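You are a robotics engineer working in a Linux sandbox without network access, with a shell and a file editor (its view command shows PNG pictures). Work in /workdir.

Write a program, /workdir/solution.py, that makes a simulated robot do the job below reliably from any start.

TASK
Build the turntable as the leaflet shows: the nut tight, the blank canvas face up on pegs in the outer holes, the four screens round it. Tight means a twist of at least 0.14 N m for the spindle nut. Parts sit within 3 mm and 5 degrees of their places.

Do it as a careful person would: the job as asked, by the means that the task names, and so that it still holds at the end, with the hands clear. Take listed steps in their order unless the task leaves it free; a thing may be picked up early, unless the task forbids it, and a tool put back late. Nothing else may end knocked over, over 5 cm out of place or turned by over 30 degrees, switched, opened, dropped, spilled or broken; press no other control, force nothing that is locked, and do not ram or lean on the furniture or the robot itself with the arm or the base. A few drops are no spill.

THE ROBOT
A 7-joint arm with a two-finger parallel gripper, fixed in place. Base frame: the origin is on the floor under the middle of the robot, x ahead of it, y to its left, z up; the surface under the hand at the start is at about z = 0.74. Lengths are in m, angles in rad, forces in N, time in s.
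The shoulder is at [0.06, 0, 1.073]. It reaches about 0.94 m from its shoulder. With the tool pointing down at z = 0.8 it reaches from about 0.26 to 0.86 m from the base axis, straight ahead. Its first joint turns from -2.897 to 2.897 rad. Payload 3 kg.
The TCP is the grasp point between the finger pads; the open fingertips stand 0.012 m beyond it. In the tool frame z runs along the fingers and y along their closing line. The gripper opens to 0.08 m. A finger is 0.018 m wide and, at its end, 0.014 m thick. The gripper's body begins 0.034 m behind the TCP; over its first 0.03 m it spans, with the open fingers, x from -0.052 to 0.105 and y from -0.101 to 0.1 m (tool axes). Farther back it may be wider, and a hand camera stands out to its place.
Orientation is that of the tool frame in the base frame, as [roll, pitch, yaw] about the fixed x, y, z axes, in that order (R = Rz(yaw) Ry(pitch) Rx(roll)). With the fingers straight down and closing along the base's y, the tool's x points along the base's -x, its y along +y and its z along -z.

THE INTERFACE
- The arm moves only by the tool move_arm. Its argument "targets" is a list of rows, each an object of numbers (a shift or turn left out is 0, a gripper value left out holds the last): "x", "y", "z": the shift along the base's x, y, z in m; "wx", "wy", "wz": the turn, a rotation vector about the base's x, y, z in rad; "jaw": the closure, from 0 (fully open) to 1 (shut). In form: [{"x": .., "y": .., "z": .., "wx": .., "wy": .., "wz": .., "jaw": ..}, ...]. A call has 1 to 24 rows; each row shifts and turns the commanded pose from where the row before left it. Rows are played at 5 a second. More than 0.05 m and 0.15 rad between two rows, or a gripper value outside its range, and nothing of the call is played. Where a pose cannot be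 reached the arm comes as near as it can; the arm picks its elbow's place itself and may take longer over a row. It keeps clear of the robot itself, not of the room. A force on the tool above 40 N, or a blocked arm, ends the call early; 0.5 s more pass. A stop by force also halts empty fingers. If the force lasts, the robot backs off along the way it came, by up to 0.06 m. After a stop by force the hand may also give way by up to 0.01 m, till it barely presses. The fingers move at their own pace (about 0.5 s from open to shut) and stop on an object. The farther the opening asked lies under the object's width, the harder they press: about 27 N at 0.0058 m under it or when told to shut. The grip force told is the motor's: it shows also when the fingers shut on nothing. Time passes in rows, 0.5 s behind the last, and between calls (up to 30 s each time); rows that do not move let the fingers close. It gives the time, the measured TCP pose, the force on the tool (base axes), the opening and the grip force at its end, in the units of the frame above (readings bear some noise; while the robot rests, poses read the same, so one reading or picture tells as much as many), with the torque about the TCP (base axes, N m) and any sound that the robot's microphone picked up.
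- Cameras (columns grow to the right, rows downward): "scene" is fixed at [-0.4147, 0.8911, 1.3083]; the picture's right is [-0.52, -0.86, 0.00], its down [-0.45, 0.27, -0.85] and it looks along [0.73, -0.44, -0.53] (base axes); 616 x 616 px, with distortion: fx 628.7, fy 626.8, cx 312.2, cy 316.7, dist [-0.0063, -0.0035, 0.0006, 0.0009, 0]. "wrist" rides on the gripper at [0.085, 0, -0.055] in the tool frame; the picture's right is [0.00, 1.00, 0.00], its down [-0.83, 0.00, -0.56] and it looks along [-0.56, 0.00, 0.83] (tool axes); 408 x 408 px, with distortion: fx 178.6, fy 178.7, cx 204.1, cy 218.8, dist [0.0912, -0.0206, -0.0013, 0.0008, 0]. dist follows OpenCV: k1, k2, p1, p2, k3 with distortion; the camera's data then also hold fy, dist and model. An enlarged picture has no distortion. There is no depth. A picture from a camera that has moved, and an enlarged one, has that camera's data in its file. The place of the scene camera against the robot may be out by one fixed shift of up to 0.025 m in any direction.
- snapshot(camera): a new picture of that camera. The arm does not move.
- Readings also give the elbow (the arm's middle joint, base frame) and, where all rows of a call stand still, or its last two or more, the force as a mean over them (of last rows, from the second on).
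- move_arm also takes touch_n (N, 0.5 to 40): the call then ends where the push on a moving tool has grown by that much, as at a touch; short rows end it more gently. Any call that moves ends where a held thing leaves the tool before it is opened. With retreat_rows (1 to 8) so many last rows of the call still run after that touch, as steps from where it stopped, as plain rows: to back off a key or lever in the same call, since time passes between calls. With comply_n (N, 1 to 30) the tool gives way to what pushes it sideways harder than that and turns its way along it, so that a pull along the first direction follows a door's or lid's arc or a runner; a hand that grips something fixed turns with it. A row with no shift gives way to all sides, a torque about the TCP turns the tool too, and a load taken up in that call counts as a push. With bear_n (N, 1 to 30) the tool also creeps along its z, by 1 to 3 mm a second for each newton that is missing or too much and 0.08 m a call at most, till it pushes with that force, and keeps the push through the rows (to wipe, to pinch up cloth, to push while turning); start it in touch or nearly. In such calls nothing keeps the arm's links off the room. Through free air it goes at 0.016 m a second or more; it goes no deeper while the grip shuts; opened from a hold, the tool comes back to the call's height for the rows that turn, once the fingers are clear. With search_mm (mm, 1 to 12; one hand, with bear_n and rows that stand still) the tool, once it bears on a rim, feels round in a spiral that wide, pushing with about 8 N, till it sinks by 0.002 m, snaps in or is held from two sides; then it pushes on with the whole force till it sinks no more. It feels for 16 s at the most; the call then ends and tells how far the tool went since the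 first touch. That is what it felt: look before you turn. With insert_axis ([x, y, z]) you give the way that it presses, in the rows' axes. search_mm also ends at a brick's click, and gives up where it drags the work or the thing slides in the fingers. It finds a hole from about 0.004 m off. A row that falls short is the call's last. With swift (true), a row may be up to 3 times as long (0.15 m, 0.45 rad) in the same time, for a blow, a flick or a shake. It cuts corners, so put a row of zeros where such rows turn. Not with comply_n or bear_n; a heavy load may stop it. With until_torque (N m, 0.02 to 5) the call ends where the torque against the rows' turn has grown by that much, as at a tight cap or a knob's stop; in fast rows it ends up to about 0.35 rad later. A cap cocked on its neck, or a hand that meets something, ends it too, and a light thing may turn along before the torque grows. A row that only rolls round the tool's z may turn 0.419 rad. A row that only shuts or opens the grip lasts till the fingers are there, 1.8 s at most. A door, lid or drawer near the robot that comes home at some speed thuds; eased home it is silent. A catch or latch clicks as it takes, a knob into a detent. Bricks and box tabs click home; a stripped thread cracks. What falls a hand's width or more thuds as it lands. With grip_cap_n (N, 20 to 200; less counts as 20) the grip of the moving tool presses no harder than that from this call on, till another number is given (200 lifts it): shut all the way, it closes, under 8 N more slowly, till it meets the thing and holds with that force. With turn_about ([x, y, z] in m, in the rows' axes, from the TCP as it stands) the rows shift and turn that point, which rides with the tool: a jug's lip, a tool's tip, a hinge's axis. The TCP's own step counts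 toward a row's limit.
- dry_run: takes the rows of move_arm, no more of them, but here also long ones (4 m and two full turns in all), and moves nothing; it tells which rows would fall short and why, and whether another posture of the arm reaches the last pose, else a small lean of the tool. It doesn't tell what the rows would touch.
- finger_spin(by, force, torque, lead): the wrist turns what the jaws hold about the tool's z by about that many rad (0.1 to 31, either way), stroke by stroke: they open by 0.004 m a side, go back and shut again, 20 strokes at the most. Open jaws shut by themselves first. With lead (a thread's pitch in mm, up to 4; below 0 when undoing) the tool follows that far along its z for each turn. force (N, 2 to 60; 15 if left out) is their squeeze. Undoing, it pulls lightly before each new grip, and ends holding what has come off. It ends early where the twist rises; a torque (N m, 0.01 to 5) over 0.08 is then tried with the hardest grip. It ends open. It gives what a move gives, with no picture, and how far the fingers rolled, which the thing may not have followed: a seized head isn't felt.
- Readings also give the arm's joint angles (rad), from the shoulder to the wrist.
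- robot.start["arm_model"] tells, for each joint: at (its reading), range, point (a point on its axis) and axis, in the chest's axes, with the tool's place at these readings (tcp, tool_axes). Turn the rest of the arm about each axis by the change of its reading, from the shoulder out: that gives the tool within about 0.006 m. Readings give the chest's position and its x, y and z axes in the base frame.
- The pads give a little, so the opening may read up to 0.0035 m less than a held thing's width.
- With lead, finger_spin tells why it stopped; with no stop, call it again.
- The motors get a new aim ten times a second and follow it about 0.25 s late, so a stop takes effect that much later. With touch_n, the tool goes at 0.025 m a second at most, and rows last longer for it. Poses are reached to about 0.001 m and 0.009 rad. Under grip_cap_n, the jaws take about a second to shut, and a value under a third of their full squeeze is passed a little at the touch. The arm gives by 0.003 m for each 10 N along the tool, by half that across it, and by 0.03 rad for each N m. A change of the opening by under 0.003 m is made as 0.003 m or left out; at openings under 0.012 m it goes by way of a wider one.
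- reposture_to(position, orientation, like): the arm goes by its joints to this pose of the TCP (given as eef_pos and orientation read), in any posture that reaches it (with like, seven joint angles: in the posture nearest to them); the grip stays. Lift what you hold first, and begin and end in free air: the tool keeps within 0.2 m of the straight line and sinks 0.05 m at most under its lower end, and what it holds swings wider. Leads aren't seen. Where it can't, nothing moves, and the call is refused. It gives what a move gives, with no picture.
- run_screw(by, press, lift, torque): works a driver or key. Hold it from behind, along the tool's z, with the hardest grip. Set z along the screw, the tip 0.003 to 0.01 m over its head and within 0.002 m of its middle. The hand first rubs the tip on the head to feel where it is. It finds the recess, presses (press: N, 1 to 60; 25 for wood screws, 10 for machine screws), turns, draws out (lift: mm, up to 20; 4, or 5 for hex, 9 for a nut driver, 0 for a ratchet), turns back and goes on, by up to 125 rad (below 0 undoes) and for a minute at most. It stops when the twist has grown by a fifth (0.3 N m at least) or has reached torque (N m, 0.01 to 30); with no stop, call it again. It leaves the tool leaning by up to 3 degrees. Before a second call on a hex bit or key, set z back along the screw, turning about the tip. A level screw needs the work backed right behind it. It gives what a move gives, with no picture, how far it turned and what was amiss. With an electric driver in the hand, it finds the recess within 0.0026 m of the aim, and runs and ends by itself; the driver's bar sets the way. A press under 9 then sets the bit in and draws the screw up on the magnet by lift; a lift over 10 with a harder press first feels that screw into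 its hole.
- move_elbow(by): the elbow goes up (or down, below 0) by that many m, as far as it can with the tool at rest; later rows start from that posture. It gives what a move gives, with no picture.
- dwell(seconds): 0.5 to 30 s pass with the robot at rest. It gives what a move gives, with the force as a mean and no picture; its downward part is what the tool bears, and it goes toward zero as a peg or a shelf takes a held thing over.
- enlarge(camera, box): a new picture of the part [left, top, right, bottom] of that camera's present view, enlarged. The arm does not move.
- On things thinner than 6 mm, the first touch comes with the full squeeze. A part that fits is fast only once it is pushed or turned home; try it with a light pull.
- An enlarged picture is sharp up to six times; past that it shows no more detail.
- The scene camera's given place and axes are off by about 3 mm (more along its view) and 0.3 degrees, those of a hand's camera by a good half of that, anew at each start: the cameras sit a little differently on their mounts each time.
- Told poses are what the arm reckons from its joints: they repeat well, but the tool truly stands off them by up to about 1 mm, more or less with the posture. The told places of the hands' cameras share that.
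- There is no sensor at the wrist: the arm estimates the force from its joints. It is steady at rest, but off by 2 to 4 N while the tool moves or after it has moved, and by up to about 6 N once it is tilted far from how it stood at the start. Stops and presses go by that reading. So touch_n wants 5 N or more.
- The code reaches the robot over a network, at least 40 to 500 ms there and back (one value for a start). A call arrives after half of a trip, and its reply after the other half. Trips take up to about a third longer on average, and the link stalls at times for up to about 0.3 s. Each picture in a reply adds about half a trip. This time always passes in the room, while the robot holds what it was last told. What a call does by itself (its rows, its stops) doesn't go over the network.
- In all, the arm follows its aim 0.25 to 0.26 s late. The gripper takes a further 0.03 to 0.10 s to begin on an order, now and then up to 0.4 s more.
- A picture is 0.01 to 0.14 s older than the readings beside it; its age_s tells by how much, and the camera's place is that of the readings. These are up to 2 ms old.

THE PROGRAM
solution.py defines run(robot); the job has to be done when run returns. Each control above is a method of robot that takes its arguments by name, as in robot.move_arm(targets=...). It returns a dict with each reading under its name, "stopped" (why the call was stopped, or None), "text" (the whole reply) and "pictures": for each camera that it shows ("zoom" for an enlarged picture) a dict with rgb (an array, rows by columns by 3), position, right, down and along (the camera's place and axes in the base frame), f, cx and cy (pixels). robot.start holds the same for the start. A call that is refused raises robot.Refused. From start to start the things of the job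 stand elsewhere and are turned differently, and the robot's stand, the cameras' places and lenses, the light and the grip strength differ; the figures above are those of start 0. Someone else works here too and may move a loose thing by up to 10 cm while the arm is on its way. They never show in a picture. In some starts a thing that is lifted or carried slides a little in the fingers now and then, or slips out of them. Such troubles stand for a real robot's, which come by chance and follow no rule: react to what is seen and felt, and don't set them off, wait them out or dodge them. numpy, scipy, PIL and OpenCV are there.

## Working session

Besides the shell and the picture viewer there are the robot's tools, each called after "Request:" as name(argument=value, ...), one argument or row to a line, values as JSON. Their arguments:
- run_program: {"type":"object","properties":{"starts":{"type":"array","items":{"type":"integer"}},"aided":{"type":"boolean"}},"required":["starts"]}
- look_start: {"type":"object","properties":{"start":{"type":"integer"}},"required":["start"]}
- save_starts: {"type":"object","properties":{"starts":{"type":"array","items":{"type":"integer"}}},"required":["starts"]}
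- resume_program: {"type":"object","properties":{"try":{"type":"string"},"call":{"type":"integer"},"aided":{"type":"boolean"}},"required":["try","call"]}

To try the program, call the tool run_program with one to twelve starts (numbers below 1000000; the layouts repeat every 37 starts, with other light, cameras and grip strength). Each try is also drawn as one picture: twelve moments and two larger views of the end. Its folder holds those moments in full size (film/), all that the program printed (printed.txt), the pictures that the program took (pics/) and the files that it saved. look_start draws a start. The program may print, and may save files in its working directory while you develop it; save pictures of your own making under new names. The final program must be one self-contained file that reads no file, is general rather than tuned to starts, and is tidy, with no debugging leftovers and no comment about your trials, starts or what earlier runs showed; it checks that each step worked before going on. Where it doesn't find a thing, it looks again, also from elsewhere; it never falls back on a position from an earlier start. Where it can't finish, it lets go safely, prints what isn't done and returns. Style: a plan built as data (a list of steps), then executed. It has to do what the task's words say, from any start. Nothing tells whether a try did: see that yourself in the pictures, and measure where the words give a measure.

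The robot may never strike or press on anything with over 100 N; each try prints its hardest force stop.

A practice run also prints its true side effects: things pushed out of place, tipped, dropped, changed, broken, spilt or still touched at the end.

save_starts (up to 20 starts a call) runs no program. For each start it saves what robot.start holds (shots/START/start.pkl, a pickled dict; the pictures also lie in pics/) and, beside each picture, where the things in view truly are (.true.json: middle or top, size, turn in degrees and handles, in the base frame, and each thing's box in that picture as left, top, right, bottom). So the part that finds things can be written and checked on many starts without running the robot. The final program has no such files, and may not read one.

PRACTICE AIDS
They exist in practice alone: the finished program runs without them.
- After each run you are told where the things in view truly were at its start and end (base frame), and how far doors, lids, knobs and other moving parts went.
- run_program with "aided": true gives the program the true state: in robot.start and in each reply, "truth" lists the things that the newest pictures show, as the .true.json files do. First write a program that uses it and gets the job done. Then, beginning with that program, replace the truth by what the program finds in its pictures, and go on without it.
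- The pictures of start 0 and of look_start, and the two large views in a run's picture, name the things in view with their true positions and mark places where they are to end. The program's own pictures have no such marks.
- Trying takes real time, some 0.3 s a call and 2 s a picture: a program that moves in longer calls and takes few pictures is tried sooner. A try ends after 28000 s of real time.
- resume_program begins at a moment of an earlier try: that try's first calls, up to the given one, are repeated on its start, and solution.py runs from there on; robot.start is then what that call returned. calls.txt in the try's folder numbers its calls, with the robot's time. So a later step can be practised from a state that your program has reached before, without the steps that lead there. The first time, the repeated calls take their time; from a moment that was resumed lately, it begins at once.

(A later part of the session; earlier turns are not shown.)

Request:
run_program(
  starts=[1,2,4,7,18,22,25,27,29,31,32,3],
)

```text
start 1: the program ran to its end; ended at 25 s after 42 calls; force stops 0; side effects: none; picture: runs/016_start1/film.png
truly, at the start (base frame, m): turntable base middle [0.28, 0.485, 0.776], turned -45.0 degrees; slide ring middle [0.403, 0.31, 0.746], turned 32.0 degrees; hub middle [0.552, 0.473, 0.756], turned -133.0 degrees; yellow arm middle [0.702, 0.401, 0.747], turned 155.0 degrees; orange arm middle [0.428, 0.227, 0.747], turned 32.0 degrees; brass collar middle [0.686, 0.23, 0.744], turned -163.0 degrees; canvas peg middle [0.415, 0.631, 0.763], turned 156.0 degrees; canvas peg middle [0.598, 0.412, 0.752], turned 104.0 degrees; canvas peg middle [0.598, 0.333, 0.772], turned -45.0 degrees; canvas peg middle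 [0.492, 0.162, 0.763], turned -62.0 degrees; blank canvas middle [0.108, 0.667, 0.798], turned -45.0 degrees; splash screen middle [-0.043, 0.818, 0.799], turned 45.0 degrees; splash screen middle [-0.02, 0.795, 0.799], turned 45.0 degrees; splash screen middle [0.004, 0.771, 0.799], turned 45.0 degrees; splash screen middle [0.025, 0.75, 0.799], turned 45.0 degrees; spindle nut middle [0.533, 0.189, 0.748], turned -122.0 degrees
truly, at the end (base frame, m): turntable base middle [0.28, 0.485, 0.776], turned -45.0 degrees; slide ring middle [0.403, 0.31, 0.746], turned 32.0 degrees; hub middle [0.552, 0.473, 0.756], turned -133.0 degrees; yellow arm middle [0.702, 0.401, 0.747], turned 155.0 degrees; orange arm middle [0.428, 0.227, 0.747], turned 32.0 degrees; brass collar middle [0.686, 0.23, 0.744], turned -163.0 degrees; canvas peg middle [0.415, 0.631, 0.763], turned 156.0 degrees; canvas peg middle [0.598, 0.412, 0.752], turned 104.0 degrees; canvas peg middle [0.598, 0.333, 0.772], turned -45.0 degrees; canvas peg middle [0.492, 0.162, 0.763], turned -62.0 degrees; blank canvas middle [0.108, 0.667, 0.798], turned -45.0 degrees; splash screen middle [-0.043, 0.818, 0.799], turned 45.0 degrees; splash screen middle [-0.02, 0.795, 0.799], turned 45.0 degrees; splash screen middle [0.004, 0.771, 0.799], turned 45.0 degrees; splash screen middle [0.025, 0.75, 0.799], turned 45.0 degrees; spindle nut middle [0.533, 0.189, 0.748], turned -122.0 degrees
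[ 0.4843 -1.8675 -1.755   0.8114 -0.0264  0.1141] 0.52815425

start 2: the program ran to its end; ended at 26 s after 43 calls; force stops 0; side effects: none; picture: runs/016_start2/film.png
truly, at the start (base frame, m): turntable base middle [0.458, 0.461, 0.776], turned -46.0 degrees; slide ring middle [0.516, 0.245, 0.746], turned 52.0 degrees; hub middle [0.887, 0.174, 0.756], turned 130.0 degrees; yellow arm middle [0.655, 0.222, 0.747], turned 37.0 degrees; orange arm middle [0.677, 0.161, 0.747], turned 45.0 degrees; brass collar middle [0.704, 0.069, 0.744], turned 163.0 degrees; canvas peg middle [0.595, 0.257, 0.763], turned -134.0 degrees; canvas peg middle [0.736, 0.336, 0.772], turned -45.0 degrees; canvas peg middle [0.774, 0.298, 0.772], turned -45.0 degrees; canvas peg middle [0.734, 0.133, 0.763], turned 70.0 degrees; blank canvas middle [0.285, 0.631, 0.798], turned -45.0 degrees; splash screen middle [0.134, 0.783, 0.799], turned 45.0 degrees; splash screen middle [0.156, 0.76, 0.799], turned 45.0 degrees; splash screen middle [0.18, 0.736, 0.799], turned 45.0 degrees; splash screen middle [0.202, 0.715, 0.799], turned 45.0 degrees; spindle nut middle [0.75, 0.041, 0.748], turned 29.0 degrees
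truly, at the end (base frame, m): turntable base middle [0.458, 0.461, 0.776], turned -46.0 degrees; slide ring middle [0.516, 0.245, 0.746], turned 52.0 degrees; hub middle [0.887, 0.174, 0.756], turned 130.0 degrees; yellow arm middle [0.655, 0.222, 0.747], turned 37.0 degrees; orange arm middle [0.677, 0.161, 0.747], turned 45.0 degrees; brass collar middle [0.704, 0.069, 0.744], turned 163.0 degrees; canvas peg middle [0.595, 0.257, 0.763], turned -134.0 degrees; canvas peg middle [0.736, 0.336, 0.772], turned -45.0 degrees; canvas peg middle [0.774, 0.298, 0.772], turned -45.0 degrees; canvas peg middle [0.734, 0.133, 0.763], turned 70.0 degrees; blank canvas middle [0.285, 0.631, 0.798], turned -45.0 degrees; splash screen middle [0.134, 0.783, 0.799], turned 45.0 degrees; splash screen middle [0.156, 0.76, 0.799], turned 45.0 degrees; splash screen middle [0.18, 0.736, 0.799], turned 45.0 degrees; splash screen middle [0.202, 0.715, 0.799], turned 45.0 degrees; spindle nut middle [0.75, 0.041, 0.748], turned 29.0 degrees
[ 3.8224 -0.0734 -1.6832  1.69    0.2029 -0.9428] 0.5047743

start 4: the program ran to its end; ended at 28 s after 42 calls; force stops 0; side effects: none; picture: runs/016_start4/film.png
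truly, at the start (base frame, m): turntable base middle [0.632, 0.078, 0.776], turned -178.0 degrees; slide ring middle [0.488, -0.119, 0.746], turned 9.0 degrees; hub middle [0.563, -0.121, 0.756], turned -101.0 degrees; yellow arm middle [0.516, -0.191, 0.747], turned 4.0 degrees; orange arm middle [0.514, -0.342, 0.747], turned -100.0 degrees; brass collar middle [0.794, -0.357, 0.744], turned -172.0 degrees; canvas peg middle [0.776, -0.17, 0.763], turned 166.0 degrees; canvas peg middle [0.641, -0.124, 0.763], turned 125.0 degrees; canvas peg middle [0.708, -0.237, 0.772], turned -90.0 degrees; canvas peg middle [0.587, -0.309, 0.763], turned 106.0 degrees; blank canvas middle [0.598, 0.345, 0.798], turned -90.0 degrees; splash screen middle [0.598, 0.559, 0.799], turned 0.0 degrees; splash screen middle [0.598, 0.527, 0.799], turned 0.0 degrees; splash screen middle [0.598, 0.493, 0.799], turned 0.0 degrees; splash screen middle [0.598, 0.463, 0.799], turned 0.0 degrees; spindle nut middle [0.596, -0.39, 0.748], turned 152.0 degrees
truly, at the end (base frame, m): turntable base middle [0.632, 0.078, 0.776], turned -178.0 degrees; slide ring middle [0.488, -0.119, 0.746], turned 9.0 degrees; hub middle [0.563, -0.121, 0.756], turned -101.0 degrees; yellow arm middle [0.516, -0.191, 0.747], turned 4.0 degrees; orange arm middle [0.514, -0.342, 0.747], turned -100.0 degrees; brass collar middle [0.794, -0.357, 0.744], turned -172.0 degrees; canvas peg middle [0.776, -0.17, 0.763], turned 166.0 degrees; canvas peg middle [0.641, -0.124, 0.763], turned 125.0 degrees; canvas peg middle [0.708, -0.237, 0.772], turned -90.0 degrees; canvas peg middle [0.587, -0.309, 0.763], turned 106.0 degrees; blank canvas middle [0.598, 0.345, 0.798], turned -90.0 degrees; splash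 screen middle [0.598, 0.559, 0.799], turned 0.0 degrees; splash screen middle [0.598, 0.527, 0.799], turned 0.0 degrees; splash screen middle [0.598, 0.493, 0.799], turned 0.0 degrees; splash screen middle [0.598, 0.463, 0.799], turned 0.0 degrees; spindle nut middle [0.596, -0.39, 0.748], turned 152.0 degrees
[ 3.488  -0.7513 -1.2138  2.0293 -0.5214 -1.0242] 0.51301455

start 7: the program ran to its end; ended at 21 s after 42 calls; force stops 0; side effects: none; picture: runs/016_start7/film.png
truly, at the start (base frame, m): turntable base middle [0.361, 0.401, 0.776], turned -44.0 degrees; slide ring middle [0.513, 0.26, 0.746], turned -145.0 degrees; hub middle [0.811, 0.342, 0.756], turned -107.0 degrees; yellow arm middle [0.543, 0.174, 0.747], turned 42.0 degrees; orange arm middle [0.571, 0.126, 0.747], turned 45.0 degrees; brass collar middle [0.737, 0.154, 0.744], turned 122.0 degrees; canvas peg middle [0.622, 0.417, 0.763], turned 10.0 degrees; canvas peg middle [0.728, 0.444, 0.763], turned 28.0 degrees; canvas peg middle [0.561, 0.048, 0.763], turned 26.0 degrees; canvas peg middle [0.612, 0.079, 0.763], turned -95.0 degrees; blank canvas middle [0.179, 0.596, 0.798], turned -45.0 degrees; splash screen middle [0.028, 0.747, 0.799], turned 45.0 degrees; splash screen middle [0.05, 0.725, 0.799], turned 45.0 degrees; splash screen middle [0.074, 0.701, 0.799], turned 45.0 degrees; splash screen middle [0.095, 0.68, 0.799], turned 45.0 degrees; spindle nut middle [0.646, 0.113, 0.748], turned -131.0 degrees
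truly, at the end (base frame, m): turntable base middle [0.361, 0.401, 0.776], turned -44.0 degrees; slide ring middle [0.513, 0.26, 0.746], turned -145.0 degrees; hub middle [0.811, 0.342, 0.756], turned -107.0 degrees; yellow arm middle [0.543, 0.174, 0.747], turned 42.0 degrees; orange arm middle [0.571, 0.126, 0.747], turned 45.0 degrees; brass collar middle [0.737, 0.154, 0.744], turned 122.0 degrees; canvas peg middle [0.622, 0.417, 0.763], turned 10.0 degrees; canvas peg middle [0.728, 0.444, 0.763], turned 28.0 degrees; canvas peg middle [0.561, 0.048, 0.763], turned 26.0 degrees; canvas peg middle [0.612, 0.079, 0.763], turned -95.0 degrees; blank canvas middle [0.179, 0.596, 0.798], turned -45.0 degrees; splash screen middle [0.028, 0.747, 0.799], turned 45.0 degrees; splash screen middle [0.05, 0.725, 0.799], turned 45.0 degrees; splash screen middle [0.074, 0.701, 0.799], turned 45.0 degrees; splash screen middle [0.095, 0.68, 0.799], turned 45.0 degrees; spindle nut middle [0.646, 0.113, 0.748], turned -131.0 degrees
[-1.0572 -1.2726  0.9666  0.8794  0.8228  1.2644] 0.5450583

start 18: the program ran to its end; ended at 36 s after 42 calls; force stops 0; side effects: none; picture: runs/016_start18/film.png
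truly, at the start (base frame, m): turntable base middle [0.254, 0.478, 0.776], turned -46.0 degrees; slide ring middle [0.46, 0.121, 0.746], turned -28.0 degrees; hub middle [0.438, 0.385, 0.756], turned -55.0 degrees; yellow arm middle [0.426, 0.258, 0.747], turned -147.0 degrees; orange arm middle [0.614, 0.181, 0.747], turned 140.0 degrees; brass collar middle [0.505, 0.203, 0.744], turned 130.0 degrees; canvas peg middle [0.441, 0.551, 0.763], turned 116.0 degrees; canvas peg middle [0.61, 0.45, 0.763], turned -27.0 degrees; canvas peg middle [0.612, 0.395, 0.752], turned -159.0 degrees; canvas peg middle [0.678, 0.496, 0.763], turned -59.0 degrees; blank canvas middle [0.108, 0.667, 0.798], turned -45.0 degrees; splash screen middle [-0.043, 0.818, 0.799], turned 45.0 degrees; splash screen middle [-0.02, 0.795, 0.799], turned 45.0 degrees; splash screen middle [0.004, 0.771, 0.799], turned 45.0 degrees; splash screen middle [0.025, 0.75, 0.799], turned 45.0 degrees; spindle nut middle [0.678, 0.359, 0.748], turned -24.0 degrees
truly, at the end (base frame, m): turntable base middle [0.254, 0.478, 0.776], turned -46.0 degrees; slide ring middle [0.46, 0.121, 0.746], turned -28.0 degrees; hub middle [0.438, 0.385, 0.756], turned -55.0 degrees; yellow arm middle [0.426, 0.258, 0.747], turned -147.0 degrees; orange arm middle [0.614, 0.181, 0.747], turned 140.0 degrees; brass collar middle [0.505, 0.203, 0.744], turned 130.0 degrees; canvas peg middle [0.441, 0.551, 0.763], turned 116.0 degrees; canvas peg middle [0.61, 0.45, 0.763], turned -27.0 degrees; canvas peg middle [0.612, 0.395, 0.752], turned -159.0 degrees; canvas peg middle [0.678, 0.496, 0.763], turned -59.0 degrees; blank canvas middle [0.108, 0.667, 0.798], turned -45.0 degrees; splash screen middle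 [-0.043, 0.818, 0.799], turned 45.0 degrees; splash screen middle [-0.02, 0.795, 0.799], turned 45.0 degrees; splash screen middle [0.004, 0.771, 0.799], turned 45.0 degrees; splash screen middle [0.025, 0.75, 0.799], turned 45.0 degrees; spindle nut middle [0.678, 0.359, 0.748], turned -24.0 degrees
[ 2.0102 -2.4272 -4.0323  1.2792  0.0657 -1.1779] 0.52073425

start 22: the program ran to its end; ended at 26 s after 42 calls; force stops 0; side effects: none; picture: runs/016_start22/film.png
truly, at the start (base frame, m): turntable base middle [0.386, 0.441, 0.776], turned -41.0 degrees; slide ring middle [0.447, 0.131, 0.746], turned 10.0 degrees; hub middle [0.523, 0.262, 0.756], turned -9.0 degrees; yellow arm middle [0.823, 0.301, 0.747], turned -14.0 degrees; orange arm middle [0.578, 0.079, 0.747], turned 28.0 degrees; brass collar middle [0.616, -0.018, 0.744], turned 127.0 degrees; canvas peg middle [0.383, 0.179, 0.763], turned -5.0 degrees; canvas peg middle [0.63, 0.301, 0.772], turned -45.0 degrees; canvas peg middle [0.667, 0.168, 0.752], turned 136.0 degrees; canvas peg middle [0.81, 0.162, 0.763], turned -110.0 degrees; blank canvas middle [0.179, 0.596, 0.798], turned -45.0 degrees; splash screen middle [0.028, 0.747, 0.799], turned 45.0 degrees; splash screen middle [0.05, 0.725, 0.799], turned 45.0 degrees; splash screen middle [0.074, 0.701, 0.799], turned 45.0 degrees; splash screen middle [0.095, 0.68, 0.799], turned 45.0 degrees; spindle nut middle [0.732, 0.113, 0.748], turned -25.0 degrees
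truly, at the end (base frame, m): turntable base middle [0.386, 0.441, 0.776], turned -41.0 degrees; slide ring middle [0.447, 0.131, 0.746], turned 10.0 degrees; hub middle [0.523, 0.262, 0.756], turned -9.0 degrees; yellow arm middle [0.823, 0.301, 0.747], turned -14.0 degrees; orange arm middle [0.578, 0.079, 0.747], turned 28.0 degrees; brass collar middle [0.616, -0.018, 0.744], turned 127.0 degrees; canvas peg middle [0.383, 0.179, 0.763], turned -5.0 degrees; canvas peg middle [0.63, 0.301, 0.772], turned -45.0 degrees; canvas peg middle [0.667, 0.168, 0.752], turned 136.0 degrees; canvas peg middle [0.81, 0.162, 0.763], turned -110.0 degrees; blank canvas middle [0.179, 0.596, 0.798], turned -45.0 degrees; splash screen middle [0.028, 0.747, 0.799], turned 45.0 degrees; splash screen middle [0.05, 0.725, 0.799], turned 45.0 degrees; splash screen middle [0.074, 0.701, 0.799], turned 45.0 degrees; splash screen middle [0.095, 0.68, 0.799], turned 45.0 degrees; spindle nut middle [0.732, 0.113, 0.748], turned -25.0 degrees
[ 1.468  -1.5545 -3.3098 -0.8019 -0.2217 -0.1571] 0.53002286

start 25: the program ran to its end; ended at 41 s after 42 calls; force stops 0; side effects: none; picture: runs/016_start25/film.png
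truly, at the start (base frame, m): turntable base middle [0.285, 0.497, 0.776], turned -45.0 degrees; slide ring middle [0.184, 0.35, 0.746], turned -42.0 degrees; hub middle [0.448, 0.351, 0.756], turned 154.0 degrees; yellow arm middle [0.375, 0.216, 0.747], turned -82.0 degrees; orange arm middle [0.576, 0.245, 0.747], turned 127.0 degrees; brass collar middle [0.512, 0.067, 0.744], turned -16.0 degrees; canvas peg middle [0.608, 0.458, 0.763], turned -89.0 degrees; canvas peg middle [0.658, 0.44, 0.763], turned -136.0 degrees; canvas peg middle [0.598, 0.333, 0.772], turned -45.0 degrees; canvas peg middle [0.58, 0.284, 0.752], turned 7.0 degrees; blank canvas middle [0.108, 0.667, 0.798], turned -45.0 degrees; splash screen middle [-0.043, 0.818, 0.799], turned 45.0 degrees; splash screen middle [-0.02, 0.795, 0.799], turned 45.0 degrees; splash screen middle [0.004, 0.771, 0.799], turned 45.0 degrees; splash screen middle [0.025, 0.75, 0.799], turned 45.0 degrees; spindle nut middle [0.474, 0.145, 0.748], turned -30.0 degrees
truly, at the end (base frame, m): turntable base middle [0.285, 0.497, 0.776], turned -45.0 degrees; slide ring middle [0.184, 0.35, 0.746], turned -42.0 degrees; hub middle [0.448, 0.351, 0.756], turned 154.0 degrees; yellow arm middle [0.375, 0.216, 0.747], turned -82.0 degrees; orange arm middle [0.576, 0.245, 0.747], turned 127.0 degrees; brass collar middle [0.512, 0.067, 0.744], turned -16.0 degrees; canvas peg middle [0.608, 0.458, 0.763], turned -89.0 degrees; canvas peg middle [0.658, 0.44, 0.763], turned -136.0 degrees; canvas peg middle [0.598, 0.333, 0.772], turned -45.0 degrees; canvas peg middle [0.58, 0.284, 0.752], turned 7.0 degrees; blank canvas middle [0.108, 0.667, 0.798], turned -45.0 degrees; splash screen middle [-0.043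, 0.818, 0.799], turned 45.0 degrees; splash screen middle [-0.02, 0.795, 0.799], turned 45.0 degrees; splash screen middle [0.004, 0.771, 0.799], turned 45.0 degrees; splash screen middle [0.025, 0.75, 0.799], turned 45.0 degrees; spindle nut middle [0.474, 0.145, 0.748], turned -30.0 degrees
[ 1.0552  0.572  -1.4724 -0.7447  0.5035 -0.1646] 0.48995963

start 27: the program ran to its end; ended at 25 s after 43 calls; force stops 0; side effects: none; picture: runs/016_start27/film.png
truly, at the start (base frame, m): turntable base middle [0.374, 0.389, 0.776], turned -45.0 degrees; slide ring middle [0.461, 0.166, 0.746], turned -31.0 degrees; hub middle [0.763, 0.085, 0.756], turned -117.0 degrees; yellow arm middle [0.683, 0.317, 0.747], turned -38.0 degrees; orange arm middle [0.582, 0.18, 0.747], turned 147.0 degrees; brass collar middle [0.869, 0.188, 0.744], turned 153.0 degrees; canvas peg middle [0.432, 0.177, 0.763], turned 53.0 degrees; canvas peg middle [0.528, 0.12, 0.763], turned -118.0 degrees; canvas peg middle [0.654, 0.205, 0.752], turned -111.0 degrees; canvas peg middle [0.564, -0.017, 0.763], turned -154.0 degrees; blank canvas middle [0.214, 0.561, 0.798], turned -45.0 degrees; splash screen middle [0.063, 0.712, 0.799], turned 45.0 degrees; splash screen middle [0.086, 0.689, 0.799], turned 45.0 degrees; splash screen middle [0.11, 0.665, 0.799], turned 45.0 degrees; splash screen middle [0.131, 0.644, 0.799], turned 45.0 degrees; spindle nut middle [0.648, 0.005, 0.748], turned -179.0 degrees
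truly, at the end (base frame, m): turntable base middle [0.374, 0.389, 0.776], turned -45.0 degrees; slide ring middle [0.461, 0.166, 0.746], turned -31.0 degrees; hub middle [0.763, 0.085, 0.756], turned -117.0 degrees; yellow arm middle [0.683, 0.317, 0.747], turned -38.0 degrees; orange arm middle [0.582, 0.18, 0.747], turned 147.0 degrees; brass collar middle [0.869, 0.188, 0.744], turned 153.0 degrees; canvas peg middle [0.432, 0.177, 0.763], turned 53.0 degrees; canvas peg middle [0.528, 0.12, 0.763], turned -118.0 degrees; canvas peg middle [0.654, 0.205, 0.752], turned -111.0 degrees; canvas peg middle [0.564, -0.017, 0.763], turned -154.0 degrees; blank canvas middle [0.214, 0.561, 0.798], turned -45.0 degrees; splash screen middle [0.063, 0.712, 0.799], turned 45.0 degrees; splash screen middle [0.086, 0.689, 0.799], turned 45.0 degrees; splash screen middle [0.11, 0.665, 0.799], turned 45.0 degrees; splash screen middle [0.131, 0.644, 0.799], turned 45.0 degrees; spindle nut middle [0.648, 0.005, 0.748], turned -179.0 degrees
[ 2.1051  0.0389 -2.9912 -1.2023 -0.1335  0.0775] 0.4929662

start 29: the program ran to its end; ended at 22 s after 42 calls; force stops 0; side effects: none; picture: runs/016_start29/film.png
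truly, at the start (base frame, m): turntable base middle [0.302, 0.427, 0.776], turned 44.0 degrees; slide ring middle [0.381, 0.218, 0.746], turned 19.0 degrees; hub middle [0.472, 0.281, 0.756], turned 83.0 degrees; yellow arm middle [0.51, 0.199, 0.747], turned 46.0 degrees; orange arm middle [0.59, 0.092, 0.747], turned 152.0 degrees; brass collar middle [0.677, 0.113, 0.744], turned 112.0 degrees; canvas peg middle [0.522, 0.394, 0.763], turned 84.0 degrees; canvas peg middle [0.595, 0.336, 0.772], turned -45.0 degrees; canvas peg middle [0.69, 0.33, 0.752], turned -40.0 degrees; canvas peg middle [0.735, 0.291, 0.763], turned -135.0 degrees; blank canvas middle [0.144, 0.631, 0.798], turned -45.0 degrees; splash screen middle [-0.008, 0.783, 0.799], turned 45.0 degrees; splash screen middle [0.015, 0.76, 0.799], turned 45.0 degrees; splash screen middle [0.039, 0.736, 0.799], turned 45.0 degrees; splash screen middle [0.06, 0.715, 0.799], turned 45.0 degrees; spindle nut middle [0.638, 0.171, 0.748], turned 126.0 degrees
truly, at the end (base frame, m): turntable base middle [0.302, 0.427, 0.776], turned 44.0 degrees; slide ring middle [0.381, 0.218, 0.746], turned 19.0 degrees; hub middle [0.472, 0.281, 0.756], turned 83.0 degrees; yellow arm middle [0.51, 0.199, 0.747], turned 46.0 degrees; orange arm middle [0.59, 0.092, 0.747], turned 152.0 degrees; brass collar middle [0.677, 0.113, 0.744], turned 112.0 degrees; canvas peg middle [0.522, 0.394, 0.763], turned 84.0 degrees; canvas peg middle [0.595, 0.336, 0.772], turned -45.0 degrees; canvas peg middle [0.69, 0.33, 0.752], turned -40.0 degrees; canvas peg middle [0.735, 0.291, 0.763], turned -135.0 degrees; blank canvas middle [0.144, 0.631, 0.798], turned -45.0 degrees; splash screen middle [-0.008, 0.783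, 0.799], turned 45.0 degrees; splash screen middle [0.015, 0.76, 0.799], turned 45.0 degrees; splash screen middle [0.039, 0.736, 0.799], turned 45.0 degrees; splash screen middle [0.06, 0.715, 0.799], turned 45.0 degrees; spindle nut middle [0.638, 0.171, 0.748], turned 126.0 degrees
[ 1.3947 -0.1451 -0.2974 -1.2509  0.2081  0.5622] 0.46961442

start 31: the program ran to its end; ended at 40 s after 42 calls; force stops 0; side effects: none; picture: runs/016_start31/film.png
truly, at the start (base frame, m): turntable base middle [0.635, -0.025, 0.776], turned 0.0 degrees; slide ring middle [0.573, -0.232, 0.746], turned -61.0 degrees; hub middle [0.663, -0.217, 0.756], turned -179.0 degrees; yellow arm middle [0.579, -0.331, 0.747], turned -21.0 degrees; orange arm middle [0.746, -0.528, 0.747], turned -7.0 degrees; brass collar middle [0.501, -0.503, 0.744], turned -168.0 degrees; canvas peg middle [0.498, -0.236, 0.763], turned 54.0 degrees; canvas peg middle [0.758, -0.283, 0.772], turned -90.0 degrees; canvas peg middle [0.758, -0.337, 0.772], turned -90.0 degrees; canvas peg middle [0.86, -0.391, 0.763], turned -136.0 degrees; blank canvas middle [0.648, 0.245, 0.798], turned -90.0 degrees; splash screen middle [0.648, 0.459, 0.799], turned 0.0 degrees; splash screen middle [0.648, 0.427, 0.799], turned 0.0 degrees; splash screen middle [0.648, 0.393, 0.799], turned 0.0 degrees; splash screen middle [0.648, 0.363, 0.799], turned 0.0 degrees; spindle nut middle [0.698, -0.449, 0.748], turned 157.0 degrees
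truly, at the end (base frame, m): turntable base middle [0.635, -0.025, 0.776], turned 0.0 degrees; slide ring middle [0.573, -0.232, 0.746], turned -61.0 degrees; hub middle [0.663, -0.217, 0.756], turned -179.0 degrees; yellow arm middle [0.579, -0.331, 0.747], turned -21.0 degrees; orange arm middle [0.746, -0.528, 0.747], turned -7.0 degrees; brass collar middle [0.501, -0.503, 0.744], turned -168.0 degrees; canvas peg middle [0.498, -0.236, 0.763], turned 54.0 degrees; canvas peg middle [0.758, -0.283, 0.772], turned -90.0 degrees; canvas peg middle [0.758, -0.337, 0.772], turned -90.0 degrees; canvas peg middle [0.86, -0.391, 0.763], turned -136.0 degrees; blank canvas middle [0.648, 0.245, 0.798], turned -90.0 degrees; splash screen middle [0.648, 0.459, 0.799], turned 0.0 degrees; splash screen middle [0.648, 0.427, 0.799], turned 0.0 degrees; splash screen middle [0.648, 0.393, 0.799], turned 0.0 degrees; splash screen middle [0.648, 0.363, 0.799], turned 0.0 degrees; spindle nut middle [0.698, -0.449, 0.748], turned 157.0 degrees
[-0.6352  0.3138  0.9802  0.9667  0.2061  0.2991] 0.49858642

start 32: the program ran to its end; ended at 46 s after 43 calls; force stops 0; side effects: none; picture: runs/016_start32/film.png
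truly, at the start (base frame, m): turntable base middle [0.413, 0.431, 0.776], turned -136.0 degrees; slide ring middle [0.445, 0.156, 0.746], turned -122.0 degrees; hub middle [0.51, 0.236, 0.756], turned -126.0 degrees; yellow arm middle [0.543, 0.112, 0.747], turned 33.0 degrees; orange arm middle [0.614, 0.08, 0.747], turned 43.0 degrees; brass collar middle [0.593, -0.023, 0.744], turned 11.0 degrees; canvas peg middle [0.676, 0.341, 0.763], turned 21.0 degrees; canvas peg middle [0.714, 0.287, 0.752], turned 137.0 degrees; canvas peg middle [0.77, 0.277, 0.752], turned 135.0 degrees; canvas peg middle [0.708, 0.017, 0.763], turned -5.0 degrees; blank canvas middle [0.214, 0.561, 0.798], turned -45.0 degrees; splash screen middle [0.063, 0.712, 0.799], turned 45.0 degrees; splash screen middle [0.086, 0.689, 0.799], turned 45.0 degrees; splash screen middle [0.11, 0.665, 0.799], turned 45.0 degrees; splash screen middle [0.131, 0.644, 0.799], turned 45.0 degrees; spindle nut middle [0.764, 0.12, 0.748], turned -126.0 degrees
truly, at the end (base frame, m): turntable base middle [0.413, 0.431, 0.776], turned -136.0 degrees; slide ring middle [0.445, 0.156, 0.746], turned -122.0 degrees; hub middle [0.51, 0.236, 0.756], turned -126.0 degrees; yellow arm middle [0.543, 0.112, 0.747], turned 33.0 degrees; orange arm middle [0.614, 0.08, 0.747], turned 43.0 degrees; brass collar middle [0.593, -0.023, 0.744], turned 11.0 degrees; canvas peg middle [0.676, 0.341, 0.763], turned 21.0 degrees; canvas peg middle [0.714, 0.287, 0.752], turned 137.0 degrees; canvas peg middle [0.77, 0.277, 0.752], turned 135.0 degrees; canvas peg middle [0.708, 0.017, 0.763], turned -5.0 degrees; blank canvas middle [0.214, 0.561, 0.798], turned -45.0 degrees; splash screen middle [0.063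, 0.712, 0.799], turned 45.0 degrees; splash screen middle [0.086, 0.689, 0.799], turned 45.0 degrees; splash screen middle [0.11, 0.665, 0.799], turned 45.0 degrees; splash screen middle [0.131, 0.644, 0.799], turned 45.0 degrees; spindle nut middle [0.764, 0.12, 0.748], turned -126.0 degrees
[ 2.4865 -1.6501 -5.4683  1.3902 -0.3705 -1.3664] 0.46868476

start 3: the program ran to its end; ended at 28 s after 42 calls; force stops 0; side effects: none; picture: runs/016_start3/film.png
truly, at the start (base frame, m): turntable base middle [0.343, 0.47, 0.776], turned -42.0 degrees; slide ring middle [0.467, 0.301, 0.746], turned -106.0 degrees; hub middle [0.543, 0.163, 0.756], turned 49.0 degrees; yellow arm middle [0.622, 0.143, 0.747], turned 42.0 degrees; orange arm middle [0.426, 0.136, 0.747], turned 132.0 degrees; brass collar middle [0.641, 0.039, 0.744], turned -16.0 degrees; canvas peg middle [0.469, 0.276, 0.763], turned 29.0 degrees; canvas peg middle [0.595, 0.336, 0.772], turned -45.0 degrees; canvas peg middle [0.689, 0.345, 0.752], turned -43.0 degrees; canvas peg middle [0.694, 0.371, 0.763], turned -76.0 degrees; blank canvas middle [0.144, 0.631, 0.798], turned -45.0 degrees; splash screen middle [-0.008, 0.783, 0.799], turned 45.0 degrees; splash screen middle [0.015, 0.76, 0.799], turned 45.0 degrees; splash screen middle [0.039, 0.736, 0.799], turned 45.0 degrees; splash screen middle [0.06, 0.715, 0.799], turned 45.0 degrees; spindle nut middle [0.805, 0.265, 0.748], turned -147.0 degrees
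truly, at the end (base frame, m): turntable base middle [0.343, 0.47, 0.776], turned -42.0 degrees; slide ring middle [0.467, 0.301, 0.746], turned -106.0 degrees; hub middle [0.543, 0.163, 0.756], turned 49.0 degrees; yellow arm middle [0.622, 0.143, 0.747], turned 42.0 degrees; orange arm middle [0.426, 0.136, 0.747], turned 132.0 degrees; brass collar middle [0.641, 0.039, 0.744], turned -16.0 degrees; canvas peg middle [0.469, 0.276, 0.763], turned 29.0 degrees; canvas peg middle [0.595, 0.336, 0.772], turned -45.0 degrees; canvas peg middle [0.689, 0.345, 0.752], turned -43.0 degrees; canvas peg middle [0.694, 0.371, 0.763], turned -76.0 degrees; blank canvas middle [0.144, 0.631, 0.798], turned -45.0 degrees; splash screen middle [-0.008, 0.783, 0.799], turned 45.0 degrees; splash screen middle [0.015, 0.76, 0.799], turned 45.0 degrees; splash screen middle [0.039, 0.736, 0.799], turned 45.0 degrees; splash screen middle [0.06, 0.715, 0.799], turned 45.0 degrees; spindle nut middle [0.805, 0.265, 0.748], turned -147.0 degrees
[ 2.3653 -1.4528 -4.8181 -2.6668 -0.2872  1.2285] 0.47802934
```

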